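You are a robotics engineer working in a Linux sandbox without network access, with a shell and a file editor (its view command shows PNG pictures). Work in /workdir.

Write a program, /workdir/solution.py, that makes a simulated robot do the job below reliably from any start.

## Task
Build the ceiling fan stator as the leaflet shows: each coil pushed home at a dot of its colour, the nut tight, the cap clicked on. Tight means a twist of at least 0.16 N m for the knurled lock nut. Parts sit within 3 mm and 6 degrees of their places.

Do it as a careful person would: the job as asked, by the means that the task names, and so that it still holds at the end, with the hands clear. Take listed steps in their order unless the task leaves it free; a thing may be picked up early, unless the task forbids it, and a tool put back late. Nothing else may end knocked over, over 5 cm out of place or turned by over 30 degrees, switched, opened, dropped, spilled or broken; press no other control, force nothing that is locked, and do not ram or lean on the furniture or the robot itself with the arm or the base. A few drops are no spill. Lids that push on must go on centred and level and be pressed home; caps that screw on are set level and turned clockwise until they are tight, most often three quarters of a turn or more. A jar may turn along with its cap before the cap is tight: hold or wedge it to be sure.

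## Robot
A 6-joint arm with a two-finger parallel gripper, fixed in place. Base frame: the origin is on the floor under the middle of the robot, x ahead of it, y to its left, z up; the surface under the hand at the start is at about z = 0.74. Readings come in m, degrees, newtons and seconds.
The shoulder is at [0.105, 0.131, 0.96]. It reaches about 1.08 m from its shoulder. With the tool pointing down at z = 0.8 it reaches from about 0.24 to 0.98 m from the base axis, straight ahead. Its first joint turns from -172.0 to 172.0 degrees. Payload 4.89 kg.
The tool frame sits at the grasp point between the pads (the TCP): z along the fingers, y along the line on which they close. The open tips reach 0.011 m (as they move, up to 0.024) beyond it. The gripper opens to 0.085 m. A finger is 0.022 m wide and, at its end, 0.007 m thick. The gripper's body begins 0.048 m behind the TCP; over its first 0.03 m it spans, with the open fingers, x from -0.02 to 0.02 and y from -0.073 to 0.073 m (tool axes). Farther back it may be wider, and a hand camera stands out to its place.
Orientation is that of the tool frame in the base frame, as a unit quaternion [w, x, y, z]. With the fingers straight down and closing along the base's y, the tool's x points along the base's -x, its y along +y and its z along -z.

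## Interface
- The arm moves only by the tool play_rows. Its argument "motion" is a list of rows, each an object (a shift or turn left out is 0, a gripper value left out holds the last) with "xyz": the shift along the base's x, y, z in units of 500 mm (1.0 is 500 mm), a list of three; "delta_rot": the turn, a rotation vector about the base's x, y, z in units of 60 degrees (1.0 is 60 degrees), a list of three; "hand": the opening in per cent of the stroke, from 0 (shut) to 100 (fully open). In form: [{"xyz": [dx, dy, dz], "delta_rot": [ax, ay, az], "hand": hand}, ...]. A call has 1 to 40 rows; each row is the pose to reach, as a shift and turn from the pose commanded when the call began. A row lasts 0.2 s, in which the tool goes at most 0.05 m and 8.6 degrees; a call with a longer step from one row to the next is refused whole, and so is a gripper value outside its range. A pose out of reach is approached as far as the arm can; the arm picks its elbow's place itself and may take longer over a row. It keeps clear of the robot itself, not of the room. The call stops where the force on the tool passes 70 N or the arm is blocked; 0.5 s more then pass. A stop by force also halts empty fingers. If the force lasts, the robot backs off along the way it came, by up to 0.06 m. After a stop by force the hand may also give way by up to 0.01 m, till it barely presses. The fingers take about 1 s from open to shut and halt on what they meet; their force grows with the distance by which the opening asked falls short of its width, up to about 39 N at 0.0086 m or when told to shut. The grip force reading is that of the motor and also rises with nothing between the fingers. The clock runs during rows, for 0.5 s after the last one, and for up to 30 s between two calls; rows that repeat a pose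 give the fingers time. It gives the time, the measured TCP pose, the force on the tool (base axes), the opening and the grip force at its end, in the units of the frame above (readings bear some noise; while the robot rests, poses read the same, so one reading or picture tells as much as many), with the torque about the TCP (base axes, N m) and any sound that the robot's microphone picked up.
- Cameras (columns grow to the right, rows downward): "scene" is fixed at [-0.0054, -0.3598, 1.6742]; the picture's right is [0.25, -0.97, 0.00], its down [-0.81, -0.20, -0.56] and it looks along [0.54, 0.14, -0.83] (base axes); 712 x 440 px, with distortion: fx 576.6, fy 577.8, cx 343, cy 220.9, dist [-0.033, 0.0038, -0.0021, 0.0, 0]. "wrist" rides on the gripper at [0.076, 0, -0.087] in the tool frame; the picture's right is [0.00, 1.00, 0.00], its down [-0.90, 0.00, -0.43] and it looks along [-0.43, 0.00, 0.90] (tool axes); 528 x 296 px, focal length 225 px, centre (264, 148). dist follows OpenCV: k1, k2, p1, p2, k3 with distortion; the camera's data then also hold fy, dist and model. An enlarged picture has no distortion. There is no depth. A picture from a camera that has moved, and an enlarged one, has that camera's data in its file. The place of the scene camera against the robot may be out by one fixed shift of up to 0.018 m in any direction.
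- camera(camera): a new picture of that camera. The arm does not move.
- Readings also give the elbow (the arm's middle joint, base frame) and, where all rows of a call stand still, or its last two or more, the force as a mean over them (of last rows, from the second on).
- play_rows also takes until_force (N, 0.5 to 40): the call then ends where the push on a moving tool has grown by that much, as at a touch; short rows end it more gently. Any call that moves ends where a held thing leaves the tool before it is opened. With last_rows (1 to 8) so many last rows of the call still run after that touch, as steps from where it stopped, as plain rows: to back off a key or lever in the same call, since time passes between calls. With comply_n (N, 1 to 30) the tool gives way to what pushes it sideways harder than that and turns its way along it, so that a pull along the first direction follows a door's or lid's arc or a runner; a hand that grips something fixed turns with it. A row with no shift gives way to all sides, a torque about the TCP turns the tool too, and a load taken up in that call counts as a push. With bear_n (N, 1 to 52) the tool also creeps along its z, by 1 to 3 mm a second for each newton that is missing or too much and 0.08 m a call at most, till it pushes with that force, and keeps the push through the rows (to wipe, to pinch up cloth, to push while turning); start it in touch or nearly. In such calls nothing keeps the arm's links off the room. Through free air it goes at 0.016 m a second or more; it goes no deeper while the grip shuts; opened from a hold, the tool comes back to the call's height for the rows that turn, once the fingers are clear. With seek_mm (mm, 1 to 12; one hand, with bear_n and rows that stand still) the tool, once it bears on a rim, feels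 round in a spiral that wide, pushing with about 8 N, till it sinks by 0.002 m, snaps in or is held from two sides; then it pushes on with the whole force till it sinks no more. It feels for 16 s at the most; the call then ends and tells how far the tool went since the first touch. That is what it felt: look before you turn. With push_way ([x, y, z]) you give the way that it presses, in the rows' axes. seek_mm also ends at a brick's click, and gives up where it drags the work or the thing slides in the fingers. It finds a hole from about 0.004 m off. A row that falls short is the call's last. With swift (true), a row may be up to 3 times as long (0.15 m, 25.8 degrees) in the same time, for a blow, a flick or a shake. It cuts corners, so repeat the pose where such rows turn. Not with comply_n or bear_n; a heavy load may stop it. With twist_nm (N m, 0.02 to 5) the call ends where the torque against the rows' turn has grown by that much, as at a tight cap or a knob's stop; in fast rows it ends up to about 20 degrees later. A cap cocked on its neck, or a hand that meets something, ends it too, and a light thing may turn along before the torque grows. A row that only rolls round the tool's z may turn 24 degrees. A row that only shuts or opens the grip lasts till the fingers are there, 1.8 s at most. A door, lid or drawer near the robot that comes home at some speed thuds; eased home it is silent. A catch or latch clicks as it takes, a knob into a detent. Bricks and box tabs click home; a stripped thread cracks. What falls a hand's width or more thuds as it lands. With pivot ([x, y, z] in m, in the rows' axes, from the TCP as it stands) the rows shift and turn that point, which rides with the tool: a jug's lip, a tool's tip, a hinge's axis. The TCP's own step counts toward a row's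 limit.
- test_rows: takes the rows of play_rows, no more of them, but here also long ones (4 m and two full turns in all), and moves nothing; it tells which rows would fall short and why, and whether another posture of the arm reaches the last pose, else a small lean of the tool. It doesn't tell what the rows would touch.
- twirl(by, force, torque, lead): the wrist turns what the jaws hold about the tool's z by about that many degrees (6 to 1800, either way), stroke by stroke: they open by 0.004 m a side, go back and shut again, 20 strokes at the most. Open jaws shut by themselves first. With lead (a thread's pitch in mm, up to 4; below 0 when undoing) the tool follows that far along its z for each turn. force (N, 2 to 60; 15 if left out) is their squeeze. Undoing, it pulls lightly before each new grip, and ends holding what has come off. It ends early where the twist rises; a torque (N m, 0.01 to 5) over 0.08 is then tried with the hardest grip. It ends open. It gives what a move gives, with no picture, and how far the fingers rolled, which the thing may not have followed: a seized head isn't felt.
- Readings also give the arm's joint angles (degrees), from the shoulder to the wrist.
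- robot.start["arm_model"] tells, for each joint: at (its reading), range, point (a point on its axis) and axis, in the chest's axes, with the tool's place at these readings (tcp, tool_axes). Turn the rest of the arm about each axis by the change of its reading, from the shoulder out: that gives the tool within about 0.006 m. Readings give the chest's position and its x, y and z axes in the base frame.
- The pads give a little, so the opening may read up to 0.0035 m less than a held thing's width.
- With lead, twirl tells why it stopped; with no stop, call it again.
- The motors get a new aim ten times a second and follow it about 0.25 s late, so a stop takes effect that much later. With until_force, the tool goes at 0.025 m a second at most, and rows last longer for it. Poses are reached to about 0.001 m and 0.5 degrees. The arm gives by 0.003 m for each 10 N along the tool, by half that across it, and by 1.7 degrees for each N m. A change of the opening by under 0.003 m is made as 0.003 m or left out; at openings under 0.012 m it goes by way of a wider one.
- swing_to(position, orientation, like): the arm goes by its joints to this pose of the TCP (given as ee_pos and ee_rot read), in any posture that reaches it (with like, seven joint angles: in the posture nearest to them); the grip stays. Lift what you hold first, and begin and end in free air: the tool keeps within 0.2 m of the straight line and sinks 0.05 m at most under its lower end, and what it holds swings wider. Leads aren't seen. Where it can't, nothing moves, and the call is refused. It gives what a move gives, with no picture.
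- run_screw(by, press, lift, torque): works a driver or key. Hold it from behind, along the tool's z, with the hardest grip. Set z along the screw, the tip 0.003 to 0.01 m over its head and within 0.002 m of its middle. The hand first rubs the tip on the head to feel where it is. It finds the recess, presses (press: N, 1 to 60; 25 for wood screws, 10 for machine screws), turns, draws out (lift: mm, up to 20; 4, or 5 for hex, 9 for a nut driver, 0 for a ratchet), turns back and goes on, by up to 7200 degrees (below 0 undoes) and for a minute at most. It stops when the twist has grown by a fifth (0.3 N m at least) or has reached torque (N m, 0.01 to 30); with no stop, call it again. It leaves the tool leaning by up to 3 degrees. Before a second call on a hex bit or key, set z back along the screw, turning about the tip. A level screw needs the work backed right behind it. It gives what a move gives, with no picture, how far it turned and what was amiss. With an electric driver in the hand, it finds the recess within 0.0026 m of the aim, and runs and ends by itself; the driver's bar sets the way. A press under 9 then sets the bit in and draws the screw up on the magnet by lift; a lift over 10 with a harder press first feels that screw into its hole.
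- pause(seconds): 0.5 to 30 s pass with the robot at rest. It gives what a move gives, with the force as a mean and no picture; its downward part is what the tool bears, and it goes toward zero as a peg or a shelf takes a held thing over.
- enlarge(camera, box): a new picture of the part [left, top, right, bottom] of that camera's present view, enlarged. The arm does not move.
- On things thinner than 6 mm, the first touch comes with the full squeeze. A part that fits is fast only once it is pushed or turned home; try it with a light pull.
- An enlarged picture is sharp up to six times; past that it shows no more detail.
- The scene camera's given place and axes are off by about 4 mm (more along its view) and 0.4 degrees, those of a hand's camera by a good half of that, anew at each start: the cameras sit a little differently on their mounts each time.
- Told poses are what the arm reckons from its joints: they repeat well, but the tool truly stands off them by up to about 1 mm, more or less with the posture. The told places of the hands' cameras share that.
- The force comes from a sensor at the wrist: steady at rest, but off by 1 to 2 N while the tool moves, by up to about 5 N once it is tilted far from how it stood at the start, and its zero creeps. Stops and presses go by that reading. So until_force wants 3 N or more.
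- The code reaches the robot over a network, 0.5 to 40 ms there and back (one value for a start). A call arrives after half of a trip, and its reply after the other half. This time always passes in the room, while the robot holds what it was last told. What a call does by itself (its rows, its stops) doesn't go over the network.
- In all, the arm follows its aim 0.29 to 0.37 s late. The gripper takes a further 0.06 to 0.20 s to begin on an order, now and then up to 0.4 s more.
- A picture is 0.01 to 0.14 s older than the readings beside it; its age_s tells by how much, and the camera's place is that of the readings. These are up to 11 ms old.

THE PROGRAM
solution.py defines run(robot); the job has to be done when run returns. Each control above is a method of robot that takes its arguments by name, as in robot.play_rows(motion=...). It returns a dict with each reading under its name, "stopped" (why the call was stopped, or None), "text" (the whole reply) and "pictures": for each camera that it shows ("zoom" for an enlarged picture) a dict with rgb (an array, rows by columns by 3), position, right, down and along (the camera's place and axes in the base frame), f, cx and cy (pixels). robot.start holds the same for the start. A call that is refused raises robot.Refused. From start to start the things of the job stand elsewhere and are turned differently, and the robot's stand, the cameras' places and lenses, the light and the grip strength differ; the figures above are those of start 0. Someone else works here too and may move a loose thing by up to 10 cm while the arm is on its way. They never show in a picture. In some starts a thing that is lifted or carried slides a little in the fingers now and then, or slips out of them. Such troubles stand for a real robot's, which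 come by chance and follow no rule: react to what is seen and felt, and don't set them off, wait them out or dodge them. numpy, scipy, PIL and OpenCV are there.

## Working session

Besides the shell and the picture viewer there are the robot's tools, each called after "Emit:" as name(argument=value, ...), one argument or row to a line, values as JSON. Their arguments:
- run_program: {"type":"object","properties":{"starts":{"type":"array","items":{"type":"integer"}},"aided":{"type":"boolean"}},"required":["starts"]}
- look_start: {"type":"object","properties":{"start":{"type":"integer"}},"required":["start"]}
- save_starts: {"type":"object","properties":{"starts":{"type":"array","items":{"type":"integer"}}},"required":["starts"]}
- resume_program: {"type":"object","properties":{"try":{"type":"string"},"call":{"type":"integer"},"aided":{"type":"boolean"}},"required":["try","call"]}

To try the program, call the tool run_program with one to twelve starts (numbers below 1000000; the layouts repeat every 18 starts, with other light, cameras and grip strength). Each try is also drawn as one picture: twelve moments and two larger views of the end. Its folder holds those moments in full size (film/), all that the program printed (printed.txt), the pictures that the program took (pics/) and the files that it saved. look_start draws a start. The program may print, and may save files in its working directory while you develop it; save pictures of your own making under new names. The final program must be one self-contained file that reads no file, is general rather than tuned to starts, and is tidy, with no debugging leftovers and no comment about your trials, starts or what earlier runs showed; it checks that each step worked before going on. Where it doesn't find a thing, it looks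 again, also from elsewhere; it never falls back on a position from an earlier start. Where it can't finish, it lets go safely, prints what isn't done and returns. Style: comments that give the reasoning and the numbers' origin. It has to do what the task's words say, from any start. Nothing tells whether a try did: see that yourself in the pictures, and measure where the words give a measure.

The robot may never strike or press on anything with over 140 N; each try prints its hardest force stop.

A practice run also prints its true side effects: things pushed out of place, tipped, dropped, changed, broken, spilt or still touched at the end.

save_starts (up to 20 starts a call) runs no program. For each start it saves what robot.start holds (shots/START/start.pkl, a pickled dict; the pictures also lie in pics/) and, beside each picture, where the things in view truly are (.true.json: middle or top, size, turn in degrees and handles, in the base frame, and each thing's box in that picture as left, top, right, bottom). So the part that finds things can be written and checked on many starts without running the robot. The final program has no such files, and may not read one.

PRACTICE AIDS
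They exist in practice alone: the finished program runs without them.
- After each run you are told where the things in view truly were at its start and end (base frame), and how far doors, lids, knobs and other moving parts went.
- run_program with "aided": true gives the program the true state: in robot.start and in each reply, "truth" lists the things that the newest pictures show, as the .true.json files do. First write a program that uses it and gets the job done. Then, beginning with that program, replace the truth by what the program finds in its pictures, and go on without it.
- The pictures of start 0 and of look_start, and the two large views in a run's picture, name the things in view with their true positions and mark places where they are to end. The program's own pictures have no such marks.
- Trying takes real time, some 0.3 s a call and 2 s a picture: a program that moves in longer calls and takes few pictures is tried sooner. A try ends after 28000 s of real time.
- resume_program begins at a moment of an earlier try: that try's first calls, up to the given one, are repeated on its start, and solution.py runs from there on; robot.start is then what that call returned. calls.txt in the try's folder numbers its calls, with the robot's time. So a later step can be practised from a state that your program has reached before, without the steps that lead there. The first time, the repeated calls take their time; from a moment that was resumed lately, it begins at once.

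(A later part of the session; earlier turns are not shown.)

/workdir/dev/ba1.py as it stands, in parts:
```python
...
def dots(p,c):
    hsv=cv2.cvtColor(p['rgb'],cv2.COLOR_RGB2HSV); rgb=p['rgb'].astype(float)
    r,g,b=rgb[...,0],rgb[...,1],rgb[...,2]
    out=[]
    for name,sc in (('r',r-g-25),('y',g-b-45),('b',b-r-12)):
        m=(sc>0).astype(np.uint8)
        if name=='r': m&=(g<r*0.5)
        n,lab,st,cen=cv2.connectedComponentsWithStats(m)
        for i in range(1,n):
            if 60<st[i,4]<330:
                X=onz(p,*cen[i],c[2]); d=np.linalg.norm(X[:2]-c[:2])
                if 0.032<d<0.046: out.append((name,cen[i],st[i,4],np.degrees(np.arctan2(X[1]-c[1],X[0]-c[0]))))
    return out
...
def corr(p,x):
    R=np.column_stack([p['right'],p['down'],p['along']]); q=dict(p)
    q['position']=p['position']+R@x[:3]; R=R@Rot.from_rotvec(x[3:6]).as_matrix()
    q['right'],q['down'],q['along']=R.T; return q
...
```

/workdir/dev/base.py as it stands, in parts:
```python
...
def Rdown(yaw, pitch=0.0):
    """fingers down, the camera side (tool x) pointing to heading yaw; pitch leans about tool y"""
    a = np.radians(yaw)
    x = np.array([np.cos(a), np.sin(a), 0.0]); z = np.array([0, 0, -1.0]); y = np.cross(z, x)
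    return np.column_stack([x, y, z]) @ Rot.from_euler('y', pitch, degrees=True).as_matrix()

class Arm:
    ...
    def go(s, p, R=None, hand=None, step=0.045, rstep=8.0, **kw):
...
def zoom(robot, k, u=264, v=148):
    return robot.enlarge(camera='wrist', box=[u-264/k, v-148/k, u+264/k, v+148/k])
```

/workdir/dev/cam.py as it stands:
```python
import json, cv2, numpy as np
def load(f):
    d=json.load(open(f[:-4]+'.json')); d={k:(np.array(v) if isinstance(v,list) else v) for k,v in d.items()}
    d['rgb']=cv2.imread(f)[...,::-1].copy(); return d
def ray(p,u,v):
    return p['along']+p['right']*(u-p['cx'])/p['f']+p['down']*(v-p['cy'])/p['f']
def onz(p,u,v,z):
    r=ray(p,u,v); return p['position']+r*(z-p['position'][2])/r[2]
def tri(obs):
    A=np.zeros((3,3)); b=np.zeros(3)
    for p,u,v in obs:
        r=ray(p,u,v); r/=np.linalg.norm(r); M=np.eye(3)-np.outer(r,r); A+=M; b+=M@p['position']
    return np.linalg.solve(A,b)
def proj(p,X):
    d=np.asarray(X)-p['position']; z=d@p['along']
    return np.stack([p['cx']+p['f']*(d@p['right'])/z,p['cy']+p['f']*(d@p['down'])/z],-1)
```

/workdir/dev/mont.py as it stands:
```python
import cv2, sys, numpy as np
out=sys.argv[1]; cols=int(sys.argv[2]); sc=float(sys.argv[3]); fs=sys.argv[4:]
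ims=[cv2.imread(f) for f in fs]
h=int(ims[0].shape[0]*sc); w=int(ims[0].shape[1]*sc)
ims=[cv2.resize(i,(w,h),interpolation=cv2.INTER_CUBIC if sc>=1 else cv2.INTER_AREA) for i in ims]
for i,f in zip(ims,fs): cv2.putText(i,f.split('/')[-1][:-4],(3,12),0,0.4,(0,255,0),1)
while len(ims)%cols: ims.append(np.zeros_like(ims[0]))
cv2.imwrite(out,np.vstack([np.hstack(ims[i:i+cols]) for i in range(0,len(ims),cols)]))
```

View /workdir/pics/a.png

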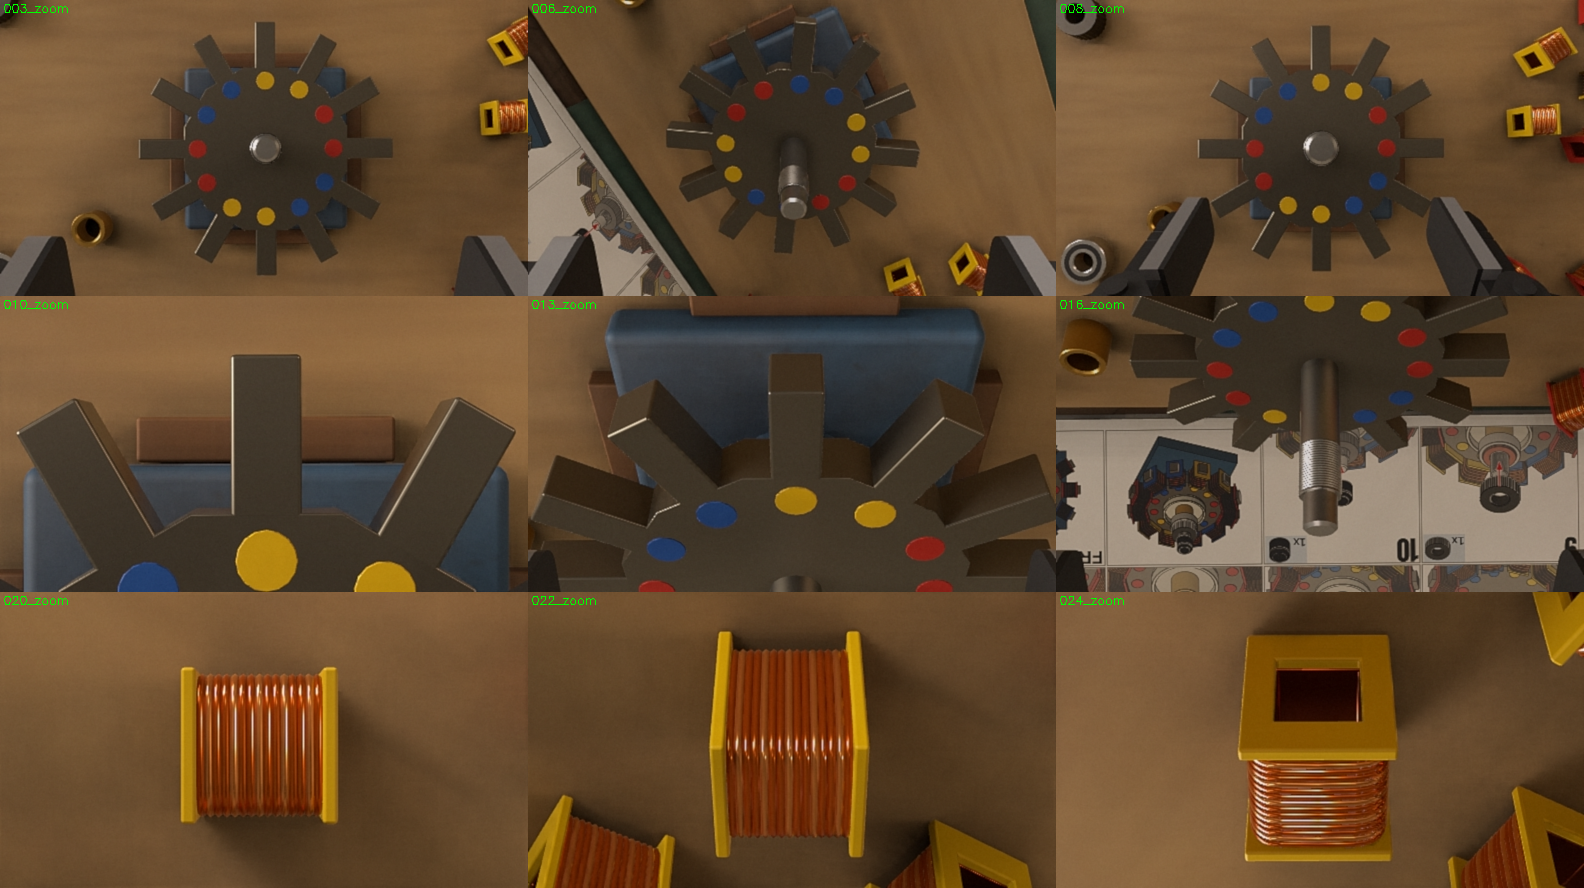

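View /workdir/pics/b.png

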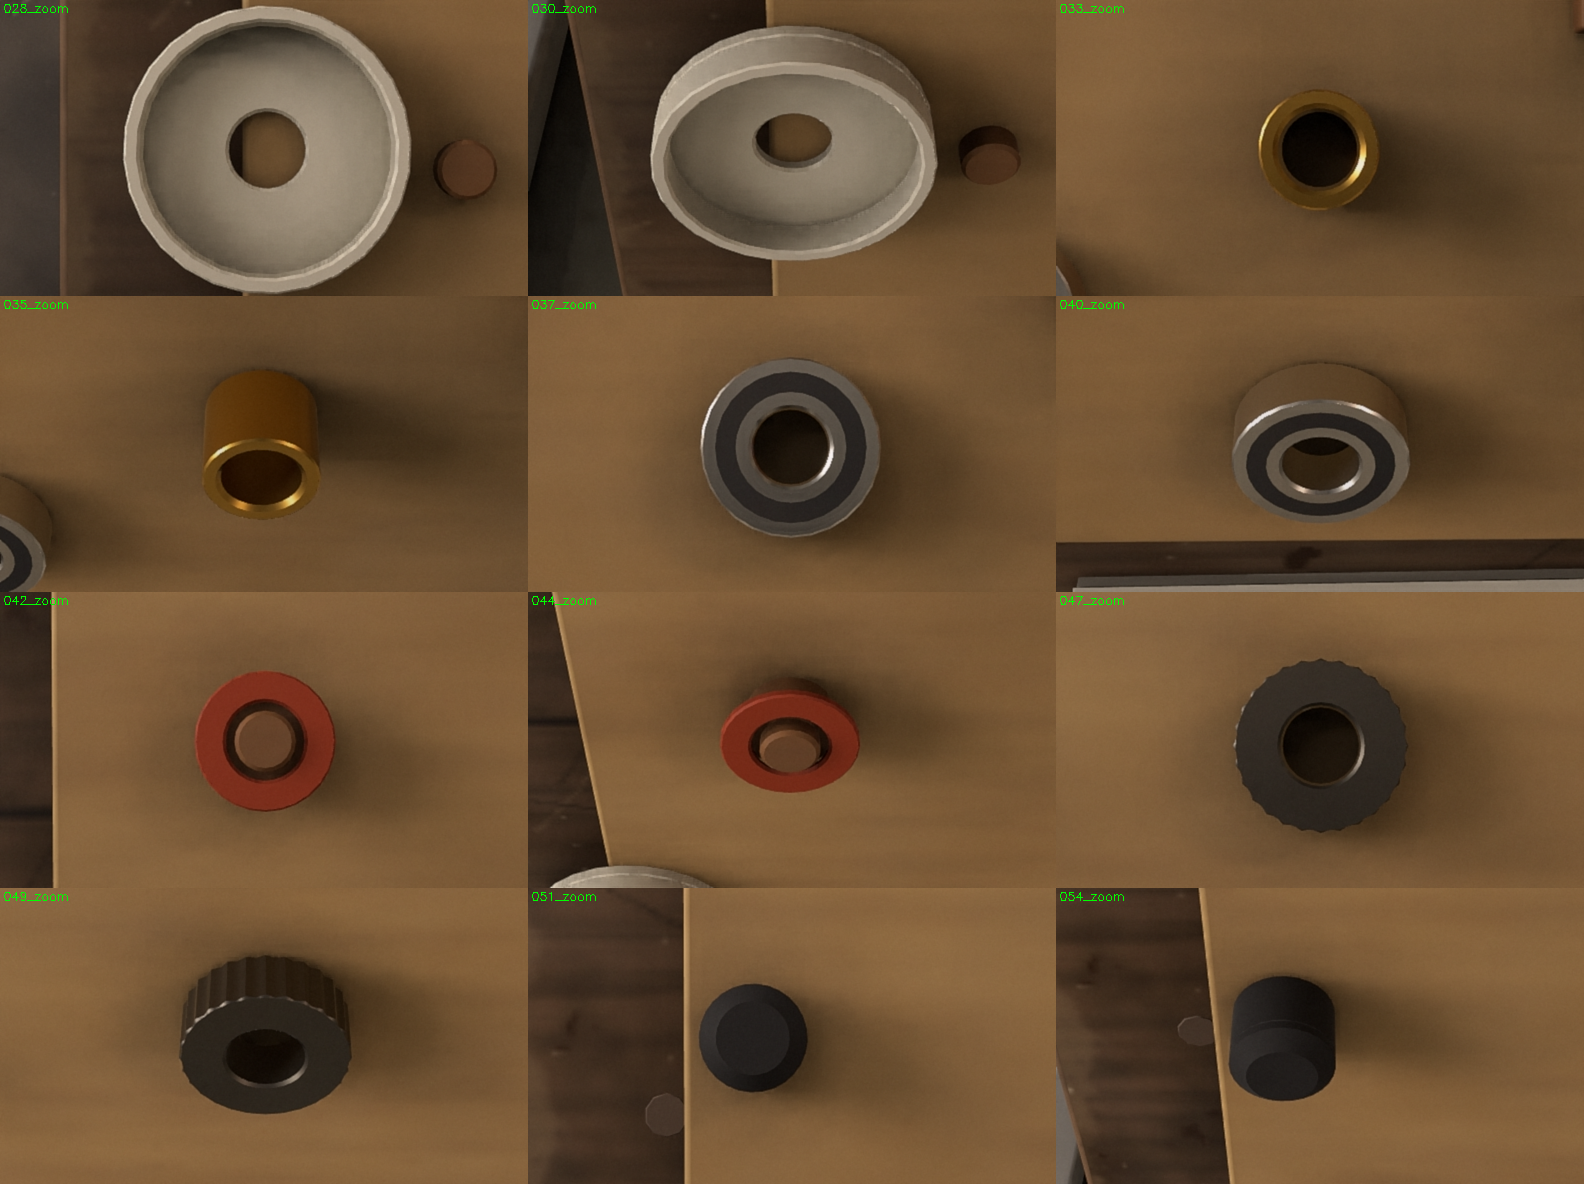

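View /workdir/pics/c.png

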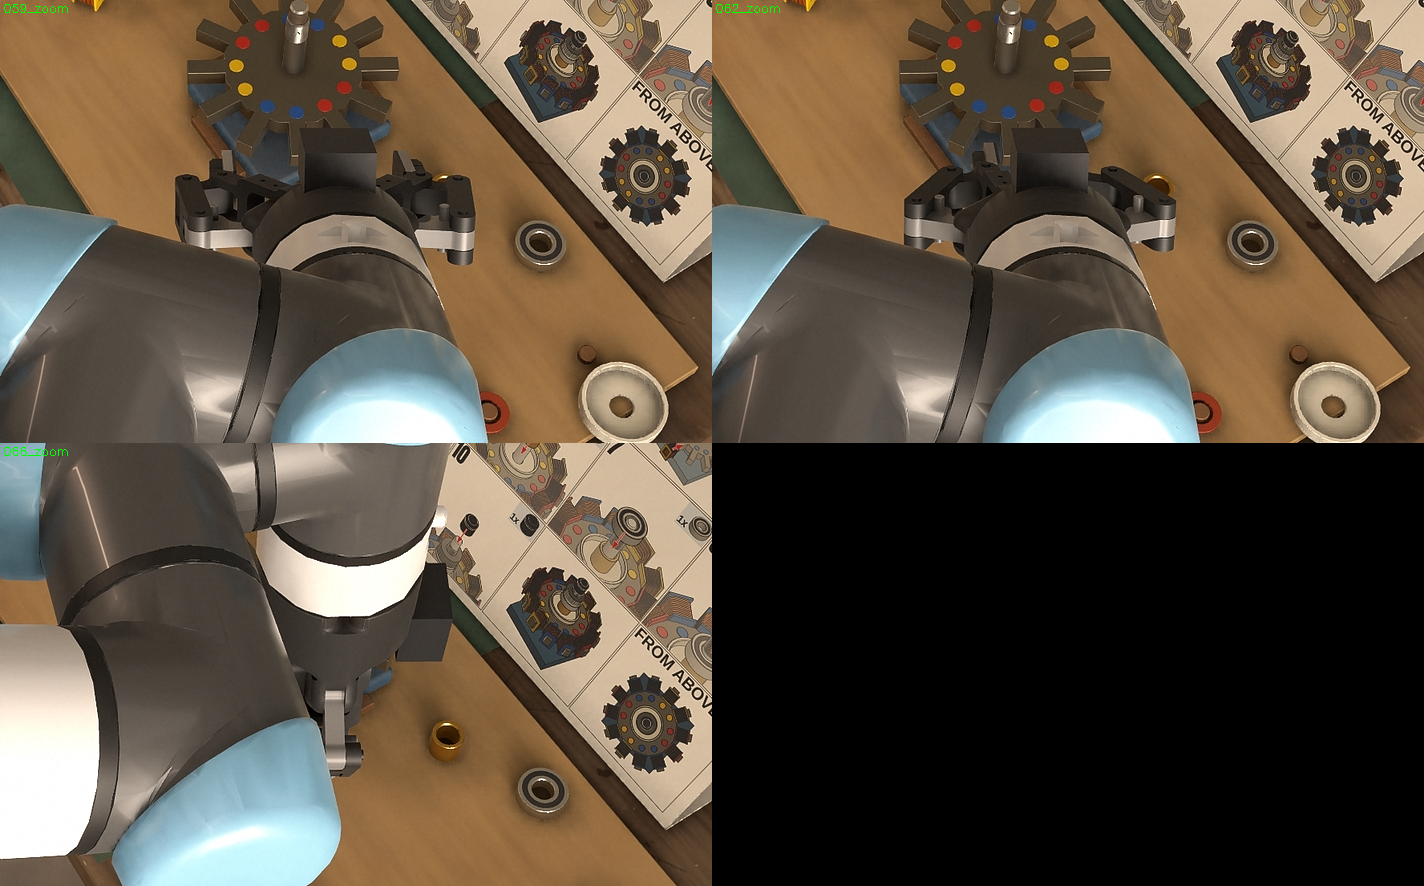

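```bash
cd /workdir; python3 - <<'EOF'
import re
s=open('dev/ba1.py').read()
s=s.replace("[:8]\n","[:8]+sorted(glob.glob('runs/006_start0/pics/*_zoom.png'))[:3]\n").replace("60<st[i,4]<330","60<st[i,4]<400")
s+='''
x=s.x
Z={int(f.split('/')[-1][:3]):corr(load(f),x) for f in sorted(glob.glob('runs/006_start0/pics/*_zoom.png'))}
c=x[6:9]; np.set_printoptions(precision=2,suppress=True)
e=np.array([np.cos(np.radians(135)+x[10]),np.sin(np.radians(135)+x[10]),0]); t=np.cross([0,0,1],e)
def loc(X): d=(X-c)*1000; return np.array([d@e,d@t,d[2]])
print('tooth tip L',loc(tri([(Z[10],232,355-296),(Z[13],768-528,391-296)])),'R',loc(tri([(Z[10],301,355-296),(Z[13],824-528,391-296)])))
for u,v in ((232,59),(301,59),(232,218),(301,218),(198,218),(331,217),(236,265),(297,265)): print(loc(onz(Z[10],u,v,c[2]-0.0003)))
def onplane(p,u,v,P0,n):
    r=ray(p,u,v); return p['position']+r*((P0-p['position'])@n)/(r@n)
tip=onz(Z[10],266,59,c[2]-0.0003)
print('tooth bottom',loc(onplane(Z[13],771-528,354-296,tip,e)),loc(onplane(Z[13],822-528,354-296,tip,e)),loc(onplane(Z[13],768-528,391-296,tip,e)))
for nm,u,v in (('shaft base L',1302,368),('R',1338,368),('thread lo L',1300,447),('R',1340,447),('thread hi L',1299,490),('R',1341,490),('neck L',1304,500),('R',1337,500),('top L',1303,524),('R',1338,524),('top c',1320,527)):
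    print(nm,loc(onplane(Z[16],u-1056,v-296,c,e)))
print('base',loc(tri([(Z[10],137,417-296),(Z[13],690-528,316-296)])))
# coil
print('coil',[onz(Z[20],u,v-592,0.780)*1000 for u,v in ((181,668),(194,668),(324,668),(338,668),(181,823),(338,823),(260,675),(260,816))])
p=Z[24]; ax=np.array([np.cos(np.radians(78)),np.sin(np.radians(78)),0]); k=(onz(Z[20],181,668-592,.78)+onz(Z[20],338,823-592,.78))/2; k[2]=.766; w=np.cross([0,0,1],ax)
for u,v in ((1247,635),(1389,635),(1239,751),(1397,751),(1274,657),(1362,657),(1272,722),(1363,722),(1276,669),(1360,669)):
    d=(onplane(p,u-1056,v-592,k+ax*0.011,ax)-k)*1000; print(u,v,np.array([d@w,d[2]]))
for nm,i,z,pts in (('cup',28,.763,(124,410,144,392)),('cuphole',28,.754,(226,306)),('spacer',33,.772,(1258-1056,1379-1056,1281-1056,1360-1056)),('bearing',37,.763,(701-528,881-528,752-528,831-528,715-528,866-528,736-528,846-528)),('washer',42,.764,(195,335,223,307,235,295)),('nut',47,.764,(1234-1056,1408-1056,1282-1056,1361-1056)),('cap',51,.768,(699-528,808-528,716-528,790-528)),('peg',28,.76,(435,497))):
    p=Z[i]; print(nm,[round((pts[j+1]-pts[j])/p['f']*(p['position'][2]-z)*1000,1) for j in range(0,len(pts),2)])
print('nut top',tri([(Z[47],1321-1056,745-592),(Z[49],266,1055-888)]))
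print('cap top',tri([(Z[51],753-528,1038-888),(Z[54],1282-1056,1075-888)]))
print('peg top',tri([(Z[28],466,168),(Z[30],989-528,164)]))
print('wpeg top',tri([(Z[42],265,740-592),(Z[44],790-528,750-592)]))
print('brg top',tri([(Z[37],791-528,447-296),(Z[40],1321-1056,464-296)]))
'''
open('dev/ba2.py','w').write(s)
EOF
python3 dev/ba2.py | tail -n +12
```

```text
[-0.23846166  0.87081962 -3.06232137] [-0.05919905  0.04730502 -0.19892242] [ 0.5936977  -0.31148582  0.81591404  0.04011696] 0.2867501805502046 0.23539681716232924
[0.12738784 0.14788419 0.82032269 0.6095967  0.48984783 2.93792457
 0.03191969 0.03036844 0.07866564 0.14348122 2.98858957]
0 [ 0.33 -0.02] [0.09 0.08]
1 [ 0.01 -0.07] [0.05 0.1 ]
2 [-0.04  0.24] [0.1  0.09]
3 [ 0.15 -0.3 ] [0.05 0.11]
4 [-0.06 -0.06] [0.1  0.09]
5 [0.34 0.11] [0.06 0.1 ]
6 [-0.09 -0.23] [0.06 0.07]
7 [-0.38  0.09] [0.21 0.14]
8 [ 0.16 -0.3 ] [0.09 0.07]
9 [-0.21  0.45] [0.08 0.12]
10 [-0.16  0.09] [0.09 0.07]
tooth tip L [74.57  5.08 -0.51] R [74.54 -6.72 -0.54]
[74.55  5.13 -0.3 ]
[74.51 -6.6  -0.3 ]
[47.52  5.22 -0.3 ]
[47.48 -6.52 -0.3 ]
[47.53 11.   -0.3 ]
[ 47.64 -11.62  -0.3 ]
[39.52  4.56 -0.3 ]
[39.49 -5.82 -0.3 ]
tooth bottom [ 74.53   4.71 -13.3 ] [ 74.53  -6.78 -13.27] [74.53  5.03 -0.56]
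shaft base L [ 0.    6.89 -0.1 ]
R [ 0.   -7.54 -0.1 ]
thread lo L [ 0.    7.07 36.43]
R [ 0.   -7.88 36.43]
thread hi L [-0.    7.12 54.31]
R [-0.   -8.01 54.3 ]
neck L [-0.    5.26 58.28]
R [-0.   -6.53 58.28]
top L [ 0.    5.48 67.57]
R [-0.   -6.78 67.56]
top c [ 0.   -0.48 68.7 ]
base [ 65.22  27.18 -41.79]
coil [array([ 651.16, -148.08,  780.  ]), array([ 651.54, -146.28,  780.  ]), array([ 655.29, -128.34,  780.  ]), array([ 655.69, -126.41,  780.  ]), array([ 672.56, -152.55,  780.  ]), array([ 677.08, -130.87,  780.  ]), array([ 654.41, -137.38,  780.  ]), array([ 673.87, -141.44,  780.  ])]
1247 635 [ 10.95 -12.59]
1389 635 [-11.15 -12.6 ]
1239 751 [10.7  15.13]
1397 751 [-10.91  15.13]
1274 657 [ 6.57 -6.77]
1362 657 [-6.77 -6.77]
1272 722 [6.39 8.85]
1363 722 [-6.45  8.85]
1276 669 [ 6.18 -3.71]
1360 669 [-6.38 -3.71]
cup [np.float64(55.6), np.float64(48.2)]
cuphole [np.float64(16.3)]
spacer [np.float64(23.0), np.float64(15.0)]
bearing [np.float64(35.0), np.float64(15.4), np.float64(29.3), np.float64(21.4)]
washer [np.float64(27.8), np.float64(16.7), np.float64(11.9)]
nut [np.float64(33.9), np.float64(15.4)]
cap [np.float64(21.0), np.float64(14.2)]
peg [np.float64(12.2)]
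nut top [ 0.39 -0.37  0.76]
cap top [ 0.31 -0.45  0.77]
peg top [ 0.45 -0.54  0.76]
wpeg top [ 0.39 -0.48  0.76]
brg top [ 0.53 -0.5   0.76]
```

```bash
cd /workdir; sed -i "s/    d\['rgb'\]=cv2.imread(f)/    d['cx']-=0.5; d['cy']-=0.5; d['rgb']=cv2.imread(f)/" dev/cam.py; python3 dev/ba2.py | tail -n +12 | head -28; cat runs/006_start0/pics/010_zoom.json
```

```text
[-0.63619764  0.51004205 -2.93294482] [-0.06598436  0.06305939 -0.24523416] [ 0.59368886 -0.31148674  0.8158907   0.04010255] 0.3404250910186744 0.22993309070737558
[0.12469634 0.14612529 0.81179078 0.59655868 0.47952661 2.94109001
 0.03186514 0.03017809 0.08143357 0.14151378 2.97521064]
0 [ 0.31 -0.05] [0.09 0.08]
1 [ 0.  -0.1] [0.04 0.1 ]
2 [-0.07  0.22] [0.1  0.09]
3 [ 0.13 -0.33] [0.06 0.11]
4 [-0.08 -0.07] [0.09 0.1 ]
5 [0.31 0.11] [0.06 0.1 ]
6 [-0.1  -0.24] [0.04 0.07]
7 [-0.31  0.12] [0.19 0.18]
8 [ 0.16 -0.26] [0.09 0.07]
9 [-0.19  0.47] [0.09 0.12]
10 [-0.11  0.14] [0.09 0.06]
tooth tip L [74.82  5.27 -0.55] R [74.79 -6.52 -0.57]
[74.8   5.33 -0.3 ]
[74.76 -6.39 -0.3 ]
[47.78  5.42 -0.3 ]
[47.74 -6.31 -0.3 ]
[47.8 11.2 -0.3]
[ 47.9  -11.41  -0.3 ]
[39.79  4.76 -0.3 ]
[39.76 -5.6  -0.3 ]
tooth bottom [ 74.78   4.88 -13.3 ] [ 74.78  -6.58 -13.28] [74.78  5.2  -0.6 ]
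shaft base L [ 0.    7.03 -0.21]
R [ 0.   -7.4  -0.21]
thread lo L [ 0.    7.2  36.29]
R [-0.   -7.74 36.28]
{"position": [0.5512, -0.2682, 0.9658], "right": [0.7082, 0.706, -0.0033], "down": [0.7061, -0.7082, 0.0015], "along": [-0.0012, -0.0033, -1.0], "f": 901.3, "cx": 264.0, "cy": 148.0, "age_s": 0.035}
```

```bash
cd /workdir
cat dev/base.py > solution.py; cat >> solution.py <<'EOF'

def show(tag, r):
    print(tag, r['clock'], r['ee_pos'], r['force'], r['wrist_torque'], r['opening'], r['grip_force'], r['stopped'], [l for l in r['text'].split('\n') if l.split(':')[0] not in ('clock','ee_pos','ee_rot','force','wrist_torque','opening','grip_force','joint angles','elbow','chest position','chest axes',"joints allow a turn about the tool's z of",'truth')])

def tr(r, near):
    for t in r.get('truth', []):
        if np.linalg.norm(np.array(t['centre']) - near) < 0.04: print('   ', t)

def run(robot):
    a = Arm(robot)
    c = np.array([0.5937, -0.3115, 0.809])
    k = np.array([0.672, -0.078, 0.766]); up = np.array([0, 0, 1.0])
    a.go(k + up * 0.1, Rdown(45), hand=0.04)
    show('down', a.go(k + up * 0.014))
    robot.camera(camera='wrist')
    show('grip', a.go(a.p, hand=0))
    zoom(robot, 2.5, 264, 220)
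    show('lift', a.go(k + up * 0.12))
    tr(zoom(robot, 2.5, 264, 220), a.p)
    e = np.array([np.cos(np.radians(45)), np.sin(np.radians(45)), 0])
    a.go(c + e * 0.095 + up * 0.08)
    show('pre', a.go(c + e * 0.089 + up * 0.014))
    tr(zoom(robot, 2, 264, 220), a.p)
    for rr in np.arange(0.087, 0.068, -0.002):
        r = a.go(c + e * rr + up * 0.014, until_force=10); show(round(rr, 4), r)
        if r['stopped']: break
    tr(zoom(robot, 2, 264, 220), a.p)
    show('open', a.go(a.p, hand=0.028))
    a.go(a.p + e * 0.03)
    tr(zoom(robot, 2, 264, 220), a.p)
    show('narrow', a.go(a.p, hand=0.015))
    for rr in np.arange(0.093, 0.074, -0.002):
        r = a.go(c + e * rr + up * 0.014, until_force=30); show(round(rr, 4), r)
        if r['stopped']: break
    a.go(a.p + e * 0.01)
    a.go(a.p + up * 0.05, hand=0.085)
    tr(zoom(robot, 2, 264, 180), a.p - up * 0.06)
    print([t for t in robot.camera(camera='scene')['truth'] if 'coil' not in t['name']])
EOF
```

```text
(no output)
```

Emit:
run_program(
  starts=[0],
  aided=true,
)

```text
start 0: the program ran to its end; ended at 33 s after 39 calls; force stops 0; side effects: none; picture: runs/007_start0/film.png
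truly, at the start (base frame, m): red coil middle [0.767, -0.279, 0.766], turned 87.0 degrees; red coil middle [0.817, -0.235, 0.766], turned 82.0 degrees; yellow coil middle [0.793, -0.101, 0.766], turned -75.0 degrees; yellow coil middle [0.694, -0.182, 0.766], turned 48.0 degrees; blue coil middle [0.732, 0.03, 0.751], turned 118.0 degrees; blue coil middle [0.789, -0.03, 0.751], turned -121.0 degrees; red coil middle [0.672, -0.078, 0.766], turned -135.0 degrees; red coil middle [0.739, -0.163, 0.766], turned -113.0 degrees; yellow coil middle [0.664, -0.139, 0.766], turned 78.0 degrees; yellow coil middle [0.714, -0.12, 0.766], turned -45.0 degrees; blue coil middle [0.878, -0.182, 0.766], turned 7.0 degrees; blue coil middle [0.598, -0.052, 0.76], turned 87.0 degrees; joint cup middle [0.421, -0.57, 0.757], turned 126.0 degrees; shaft spacer middle [0.548, -0.433, 0.762], turned -78.0 degrees; shaft bearing middle [0.525, -0.504, 0.757], turned -135.0 degrees; fibre washer middle [0.392, -0.484, 0.763], turned -135.0 degrees
truly, at the end (base frame, m): red coil middle [0.767, -0.279, 0.766], turned 87.0 degrees; yellow coil middle [0.694, -0.182, 0.766], turned 48.0 degrees; red coil middle [0.635, -0.27, 0.809], turned -135.0 degrees; yellow coil middle [0.664, -0.139, 0.766], turned 78.0 degrees; blue coil middle [0.598, -0.052, 0.76], turned 87.0 degrees; joint cup middle [0.421, -0.57, 0.757], turned 126.0 degrees; shaft spacer middle [0.548, -0.433, 0.762], turned -78.0 degrees; shaft bearing middle [0.525, -0.504, 0.757], turned -135.0 degrees; fibre washer middle [0.392, -0.484, 0.763], turned -135.0 degrees; knurled lock nut middle [0.385, -0.371, 0.758], turned -135.0 degrees; shaft cap middle [0.313, -0.448, 0.761], turned -151.0 degrees; ceiling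 fan core middle [0.594, -0.312, 0.819], turned -135.0 degrees; ceiling fan board middle [0.58, -0.297, 0.753], turned -135.0 degrees; ceiling fan leaflet middle [0.74, -0.508, 0.873], turned -134.0 degrees; thread cop middle [0.824, -0.011, 0.775], turned -135.0 degrees
ed coil', 'centre': [0.642, -0.263, 0.809], 'size': [0.022, 0.022, 0.028], 'yaw': -135.0, 'tilt': 0, 'foot_top_z': [0.795, 0.823]}
narrow 22.1 [0.6636, -0.2409, 0.8227] [-0.5, -0.5, 0.0] [0.07, -0.09, -0.01] 0.0149 0.1 None ['mean force: [-0.55, -0.31, 0.13]']
0.093 22.9 [0.6594, -0.2452, 0.823] [-0.7, -0.4, 0.3] [0.04, -0.09, 0.01] 0.0149 0.1 None []
0.091 23.8 [0.6585, -0.2464, 0.8229] [0.1, 0.3, 0.4] [-0.05, 0.0, 0.02] 0.0149 0.0 None []
0.089 24.6 [0.6567, -0.2479, 0.823] [0.5, 0.1, -0.4] [-0.02, 0.07, 0.02] 0.0149 0.0 None []
0.087 25.5 [0.6551, -0.2493, 0.823] [0.2, 0.4, 0.0] [-0.06, 0.02, 0.0] 0.0149 0.0 None []
0.085 26.3 [0.6545, -0.2509, 0.8229] [0.2, 0.4, 0.4] [-0.04, 0.01, 0.01] 0.0149 0.0 None []
0.083 27.1 [0.6526, -0.2523, 0.823] [-0.1, 0.2, 0.0] [-0.01, -0.03, 0.01] 0.0149 0.1 None []
0.081 28.0 [0.6509, -0.2536, 0.823] [0.7, 0.9, 0.1] [0.0, -0.05, 0.02] 0.0149 0.3 None []
0.079 28.8 [0.6509, -0.2537, 0.8231] [2.3, 3.6, 0.1] [-0.01, -0.05, 0.0] 0.0149 0.1 None []
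0.077 29.7 [0.6508, -0.2537, 0.8231] [7.0, 7.3, -0.5] [0.03, -0.1, 0.0] 0.0149 0.0 None []
0.075 30.5 [0.6504, -0.2541, 0.8233] [11.8, 10.2, -0.3] [0.07, -0.08, -0.01] 0.0149 0.0 None []
    {'name': 'red coil', 'centre': [0.635, -0.27, 0.809], 'size': [0.022, 0.022, 0.028], 'yaw': -135.0, 'tilt': 0, 'foot_top_z': [0.795, 0.823]}
[{'name': 'joint cup', 'centre': [0.421, -0.57, 0.757], 'size': [0.056, 0.056, 0.011], 'yaw': 126.0, 'tilt': 0, 'foot_top_z': [0.752, 0.763]}, {'name': 'shaft spacer', 'centre': [0.548, -0.433, 0.762], 'size': [0.023, 0.023, 0.02], 'yaw': -78.0, 'tilt': 0, 'foot_top_z': [0.752, 0.772]}, {'name': 'shaft bearing', 'centre': [0.525, -0.504, 0.757], 'size': [0.035, 0.035, 0.011], 'yaw': -135.0, 'tilt': 0, 'foot_top_z': [0.752, 0.763]}, {'name': 'fibre washer', 'centre': [0.392, -0.484, 0.763], 'size': [0.028, 0.028, 0.002], 'yaw': -135.0, 'tilt': 0, 'foot_top_z': [0.762, 0.764]}, {'name': 'knurled lock nut', 'centre': [0.385, -0.371, 0.758], 'size': [0.034, 0.034, 0.012], 'yaw': -135.0, 'tilt': 0, 'foot_top_z': [0.752, 0.764]}, {'name': 'shaft cap', 'centre': [0.313, -0.448, 0.761], 'size': [0.021, 0.021, 0.018], 'yaw': -151.0, 'tilt': 0, 'foot_top_z': [0.752, 0.77]}, {'name': 'ceiling fan core', 'centre': [0.594, -0.312, 0.819], 'size': [0.15, 0.15, 0.134], 'yaw': -135.0, 'tilt': 0, 'foot_top_z': [0.752, 0.885]}, {'name': 'ceiling fan board', 'centre': [0.58, -0.297, 0.753], 'size': [0.62, 0.29, 0.026], 'yaw': -135.0, 'tilt': 0, 'foot_top_z': [0.74, 0.766]}]
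```

```bash
cd /workdir; d=$(ls -d runs/* | tail -1); echo $d; python3 dev/mont.py pics/a.png 3 1 $(ls $d/pics/*.png | tail -n +3)
```

```text
runs/007_start0
```

View /workdir/pics/a.png

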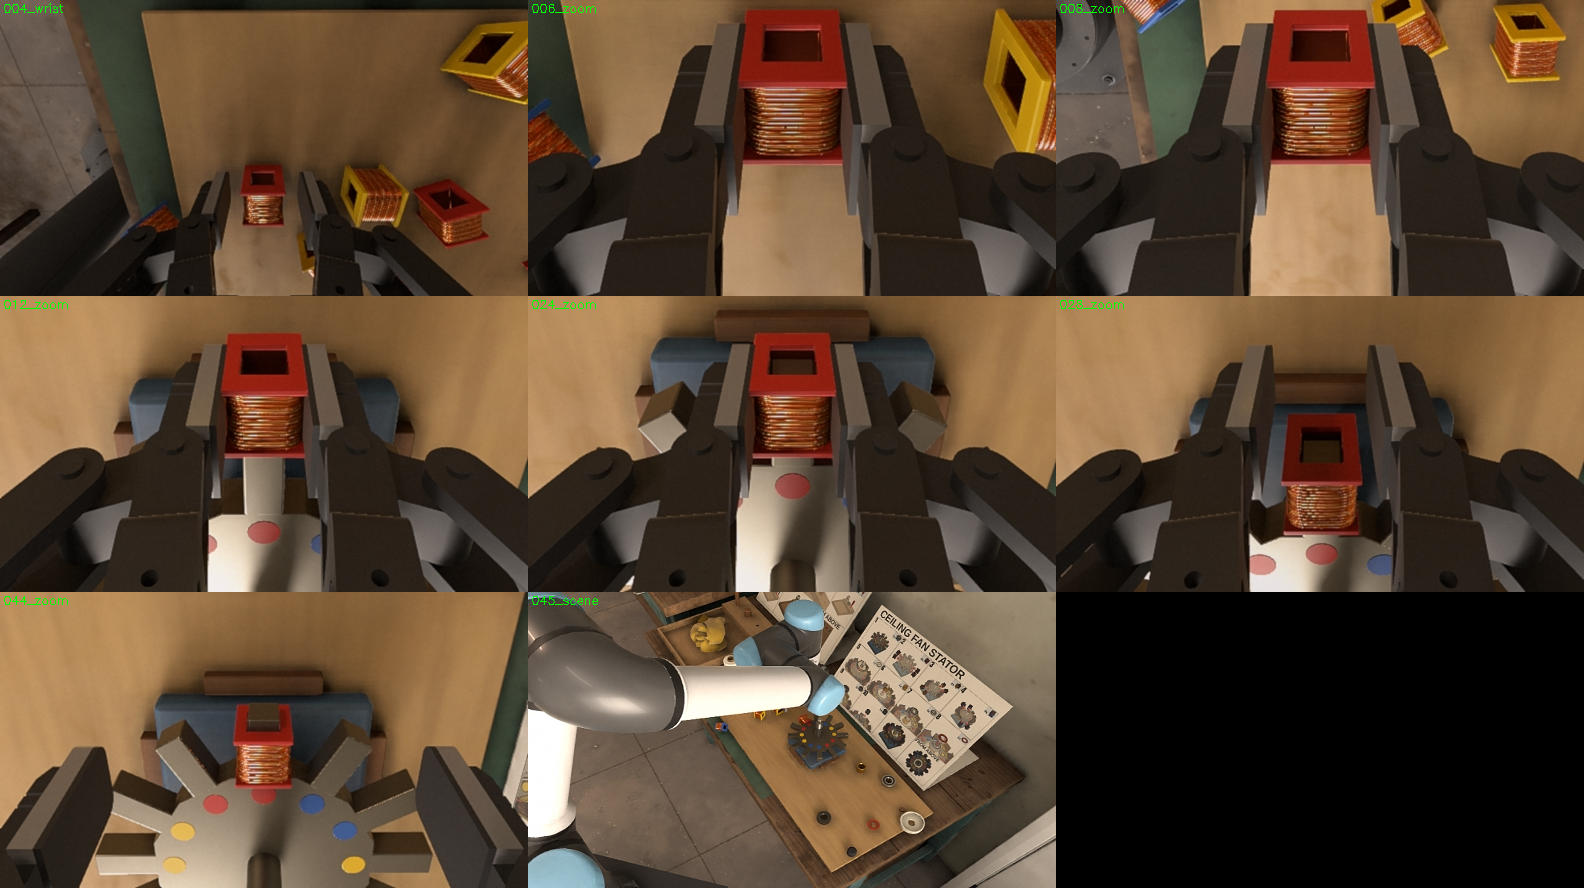

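```bash
cd /workdir; head -24 runs/007_start0/printed.txt | cut -c1-190
```

```text
down 5.1 [0.6723, -0.078, 0.7799] [-0.2, 0.0, -0.1] [-0.01, 0.0, 0.0] 0.0403 0.1 None []
grip 6.6 [0.6722, -0.0779, 0.78] [-0.3, -0.2, 0.2] [0.02, -0.01, 0.0] 0.0221 38.9 None ['mean force: [-0.18, 0.11, 0.11]']
lift 7.8 [0.6716, -0.0779, 0.8867] [-0.4, -0.2, -0.3] [0.03, -0.05, -0.01] 0.0221 38.3 None []
    {'name': 'red coil', 'centre': [0.672, -0.078, 0.873], 'size': [0.022, 0.022, 0.028], 'yaw': -135.0, 'tilt': 0, 'foot_top_z': [0.859, 0.887]}
pre 10.5 [0.6566, -0.2486, 0.8228] [-0.5, 0.3, -0.3] [-0.06, -0.06, 0.01] 0.0221 39.0 None []
    {'name': 'red coil', 'centre': [0.657, -0.249, 0.809], 'size': [0.022, 0.022, 0.028], 'yaw': -135.0, 'tilt': 0, 'foot_top_z': [0.795, 0.823]}
0.087 11.3 [0.6546, -0.2501, 0.8229] [0.0, 0.0, -0.1] [0.0, 0.0, 0.01] 0.0221 38.9 None []
0.085 12.2 [0.654, -0.2513, 0.8226] [-0.1, 0.0, 0.0] [-0.01, 0.01, 0.02] 0.0221 38.7 None []
0.083 13.0 [0.6525, -0.2527, 0.8227] [-0.3, 0.1, -0.5] [-0.01, -0.02, 0.02] 0.0221 39.2 None []
0.081 13.9 [0.6509, -0.2543, 0.8226] [0.0, 0.0, -0.1] [0.02, 0.01, 0.03] 0.0221 38.9 None []
0.079 14.7 [0.6499, -0.2555, 0.8225] [-0.1, 0.5, -0.2] [0.0, 0.03, 0.03] 0.0221 38.9 None []
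0.077 15.6 [0.6483, -0.257, 0.8226] [0.1, 0.0, 0.2] [0.0, -0.01, 0.01] 0.0221 38.7 None []
0.075 16.4 [0.6468, -0.2584, 0.8226] [0.0, -0.1, 0.6] [0.03, 0.0, 0.0] 0.0221 38.4 None []
0.073 17.2 [0.6459, -0.2596, 0.8226] [0.0, 0.3, -0.4] [0.03, 0.04, 0.01] 0.0221 38.8 None []
0.071 18.1 [0.6441, -0.2613, 0.8226] [-0.2, 0.1, -0.3] [-0.05, -0.02, 0.0] 0.0221 39.1 None []
0.069 18.9 [0.6422, -0.2626, 0.8225] [-0.1, 0.0, -0.4] [-0.02, 0.0, 0.02] 0.0221 38.3 None []
    {'name': 'red coil', 'centre': [0.642, -0.263, 0.809], 'size': [0.022, 0.022, 0.028], 'yaw': -135.0, 'tilt': 0, 'foot_top_z': [0.795, 0.823]}
open 20.0 [0.6422, -0.2626, 0.8225] [0.0, -0.3, -0.1] [0.02, 0.02, 0.02] 0.0281 0.0 None ['mean force: [-0.22, -0.08, -0.15]']
    {'name': 'red coil', 'centre': [0.642, -0.263, 0.809], 'size': [0.022, 0.022, 0.028], 'yaw': -135.0, 'tilt': 0, 'foot_top_z': [0.795, 0.823]}
narrow 22.1 [0.6636, -0.2409, 0.8227] [-0.5, -0.5, 0.0] [0.07, -0.09, -0.01] 0.0149 0.1 None ['mean force: [-0.55, -0.31, 0.13]']
0.093 22.9 [0.6594, -0.2452, 0.823] [-0.7, -0.4, 0.3] [0.04, -0.09, 0.01] 0.0149 0.1 None []
0.091 23.8 [0.6585, -0.2464, 0.8229] [0.1, 0.3, 0.4] [-0.05, 0.0, 0.02] 0.0149 0.0 None []
0.089 24.6 [0.6567, -0.2479, 0.823] [0.5, 0.1, -0.4] [-0.02, 0.07, 0.02] 0.0149 0.0 None []
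0.087 25.5 [0.6551, -0.2493, 0.823] [0.2, 0.4, 0.0] [-0.06, 0.02, 0.0] 0.0149 0.0 None []
```

```bash
cd /workdir; cat >> dev/base.py <<'EOF'

def show(tag, r):
    print(tag, r['clock'], r['ee_pos'], r['force'], r['wrist_torque'], r['opening'], r['grip_force'], r['stopped'], [l for l in r['text'].split('\n') if l.split(':')[0] not in ('clock','ee_pos','ee_rot','force','wrist_torque','opening','grip_force','joint angles','elbow','chest position','chest axes',"joints allow a turn about the tool's z of",'truth')])

def tr(r, near, d=0.04):
    for t in r.get('truth', []):
        if np.linalg.norm(np.array(t['centre']) - near) < d and 'core' not in t['name']: print('   ', t['name'], t['centre'], t['yaw'], t['tilt'], t['foot_top_z'])

def tip(o): return 0.011 + np.sqrt(.0575**2 - (o / 2 - .0055)**2) - .044
up = np.array([0, 0, 1.0])
EOF
cat dev/base.py > solution.py; cat >> solution.py <<'EOF'

def run(robot):
    a = Arm(robot)
    c = np.array([0.5937, -0.3115, 0.809])
    k = np.array([0.672, -0.078, 0.766])
    a.go(k + up * 0.1, Rdown(45), hand=0.04)
    a.go(k + up * 0.014); a.go(a.p, hand=0); a.go(k + up * 0.12)
    e = np.array([np.cos(np.radians(45)), np.sin(np.radians(45)), 0]); t = np.cross(up, e)
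    a.go(c + e * 0.095 + up * 0.08)
    a.go(c + e * 0.089 + up * 0.014)
    p0 = c + e * 0.072 + up * 0.014
    a.go(p0, step=0.004, until_force=8)
    for nm, d in (('t', t), ('-t', -t), ('z', up), ('-z', -up)):
        for s in (0.001, 0.002, 0.003):
            r = a.go(p0 + d * s); print(nm, s, round((np.array(r['ee_pos']) - p0) @ d * 1000, 2), round(np.array(r['force']) @ d, 1))
    a.go(p0)
    a.go(c + e * 0.0585 + up * 0.014, step=0.004, until_force=8); show('home', a.last)
    a.go(a.p, hand=0.03); a.go(a.p + up * 0.13)
    seat = 0.8156
    for name, xy, z0, h, d, above in (('cup', [0.421, -0.570], .752, .011, .056, .004), ('spacer', [0.548, -0.433], .752, .02, .023, .008), ('bearing', [0.525, -0.504], .752, .011, .035, .002), ('washer', [0.392, -0.484], .762, .002, .028, -.002), ('nut', [0.385, -0.371], .752, .012, .034, .002)):
        off = above + tip(d)
        p = np.array([*xy, z0 + off])
        a.go([p[0], p[1], 0.94], Rdown(135), hand=d + 0.015)
        show(name + ' down', a.go(p, until_force=None) if 0 else a.go(p))
        show('grip', a.go(a.p, hand=0))
        a.go([p[0], p[1], 0.90 + off])
        a.go([c[0], c[1], 0.89 + off])
        tr(zoom(robot, 2, 264, 220), a.p)
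        r = a.go([c[0], c[1], seat + off - 0.002], step=0.004, until_force=6); show('in', r)
        print('bottom at', r['ee_pos'][2] - off)
        tr(zoom(robot, 2, 264, 220), a.p)
        if name == 'nut': break
        a.go(a.p, hand=d + 0.008); a.go([c[0], c[1], 0.94])
        seat += h if name != 'cup' else 0.002
EOF
```

```text
(no output)
```

Emit:
run_program(
  starts=[0],
  aided=true,
)

```text
start 0: the program ran to its end; ended at 98 s after 71 calls; force stops 0; side effects: cf ring is still touched; picture: runs/008_start0/film.png
truly, at the start (base frame, m): red coil middle [0.767, -0.279, 0.766], turned 87.0 degrees; red coil middle [0.817, -0.235, 0.766], turned 82.0 degrees; yellow coil middle [0.793, -0.101, 0.766], turned -75.0 degrees; yellow coil middle [0.694, -0.182, 0.766], turned 48.0 degrees; blue coil middle [0.732, 0.03, 0.751], turned 118.0 degrees; blue coil middle [0.789, -0.03, 0.751], turned -121.0 degrees; red coil middle [0.672, -0.078, 0.766], turned -135.0 degrees; red coil middle [0.739, -0.163, 0.766], turned -113.0 degrees; yellow coil middle [0.664, -0.139, 0.766], turned 78.0 degrees; yellow coil middle [0.714, -0.12, 0.766], turned -45.0 degrees; blue coil middle [0.878, -0.182, 0.766], turned 7.0 degrees; blue coil middle [0.598, -0.052, 0.76], turned 87.0 degrees; joint cup middle [0.421, -0.57, 0.757], turned 126.0 degrees; shaft spacer middle [0.548, -0.433, 0.762], turned -78.0 degrees; shaft bearing middle [0.525, -0.504, 0.757], turned -135.0 degrees; fibre washer middle [0.392, -0.484, 0.763], turned -135.0 degrees
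truly, at the end (base frame, m): red coil middle [0.767, -0.279, 0.766], turned 87.0 degrees; red coil middle [0.817, -0.235, 0.766], turned 82.0 degrees; yellow coil middle [0.793, -0.101, 0.766], turned -75.0 degrees; yellow coil middle [0.694, -0.182, 0.766], turned 48.0 degrees; blue coil middle [0.789, -0.03, 0.751], turned -121.0 degrees; red coil middle [0.637, -0.268, 0.809], turned -135.0 degrees; red coil middle [0.739, -0.163, 0.766], turned -113.0 degrees; yellow coil middle [0.664, -0.139, 0.766], turned 78.0 degrees; yellow coil middle [0.714, -0.12, 0.766], turned -45.0 degrees; blue coil middle [0.878, -0.182, 0.766], turned 7.0 degrees; joint cup middle [0.594, -0.311, 0.821], turned 125.0 degrees; shaft spacer middle [0.594, -0.312, 0.829], turned -66.0 degrees; shaft bearing middle [0.594, -0.312, 0.875], turned -135.0 degrees; fibre washer middle [0.393, -0.485, 0.763], turned -135.0 degrees; knurled lock nut middle [0.593, -0.313, 0.886], turned -135.0 degrees; shaft cap middle [0.313, -0.448, 0.761], turned -151.0 degrees
e on the tool changed by as much as was asked; the commanded pose now lies on the row's line, as far along as the tool got"]
bottom at 0.8186139002903677
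    joint cup [0.594, -0.311, 0.821] 125.0 0 [0.816, 0.827]
    shaft spacer [0.594, -0.312, 0.829] -66.0 1 [0.819, 0.839]
bearing down 67.1 [0.5248, -0.5037, 0.7772] [0.0, 0.0, -0.3] [0.0, -0.01, 0.03] 0.0505 0.0 None []
grip 68.6 [0.5248, -0.5038, 0.777] [-0.4, 0.0, 0.1] [0.0, -0.04, 0.03] 0.0347 38.9 None ['mean force: [-0.07, 0.0, 0.02]']
    shaft bearing [0.595, -0.311, 0.896] -135.0 0 [0.89, 0.901]
in 73.8 [0.5931, -0.3106, 0.8943] [0.1, -1.3, -4.9] [0.01, -0.07, 0.0] 0.0347 39.0 stopped in row 7: the force on the tool changed by as much as was asked; the commanded pose now lies on the row's line, as far along as the tool got ["stopped in row 7: the force on the tool changed by as much as was asked; the commanded pose now lies on the row's line, as far along as the tool got"]
bottom at 0.8690661134190424
    shaft bearing [0.594, -0.312, 0.875] -135.0 0 [0.869, 0.881]
washer down 79.8 [0.3922, -0.4837, 0.7858] [-0.3, -0.2, 0.2] [0.0, -0.04, 0.02] 0.0436 0.0 None []
grip 81.4 [0.3923, -0.4839, 0.79] [-1.0, 2.9, 9.8] [0.08, 0.02, -0.01] 0.0 28.6 None ['mean force: [-0.74, 1.45, 6.49]']
    shaft bearing [0.594, -0.312, 0.875] -135.0 0 [0.869, 0.881]
in 85.7 [0.5939, -0.3106, 0.9096] [-0.4, -0.4, 0.5] [0.0, -0.08, 0.01] 0.0 21.7 stopped in row 3: the force on the tool changed by as much as was asked; the commanded pose now lies on the row's line, as far along as the tool got ["stopped in row 3: the force on the tool changed by as much as was asked; the commanded pose now lies on the row's line, as far along as the tool got"]
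bottom at 0.8877317311675482
    shaft bearing [0.594, -0.312, 0.875] -135.0 0 [0.869, 0.881]
nut down 91.1 [0.385, -0.3708, 0.7774] [-0.4, -0.1, 0.3] [0.01, -0.07, 0.04] 0.0488 0.0 None []
grip 92.6 [0.3847, -0.3718, 0.7775] [0.3, 0.0, 0.4] [0.02, -0.01, 0.0] 0.034 38.6 None ['mean force: [0.05, -0.08, 0.26]']
in 98.0 [0.5928, -0.3124, 0.9054] [-0.2, -0.5, 0.5] [0.01, -0.07, 0.01] 0.034 38.0 stopped in row 5: the force on the tool changed by as much as was asked; the commanded pose now lies on the row's line, as far along as the tool got ["stopped in row 5: the force on the tool changed by as much as was asked; the commanded pose now lies on the row's line, as far along as the tool got"]
bottom at 0.8800617359159869
    shaft bearing [0.594, -0.312, 0.875] -135.0 0 [0.869, 0.88]
```

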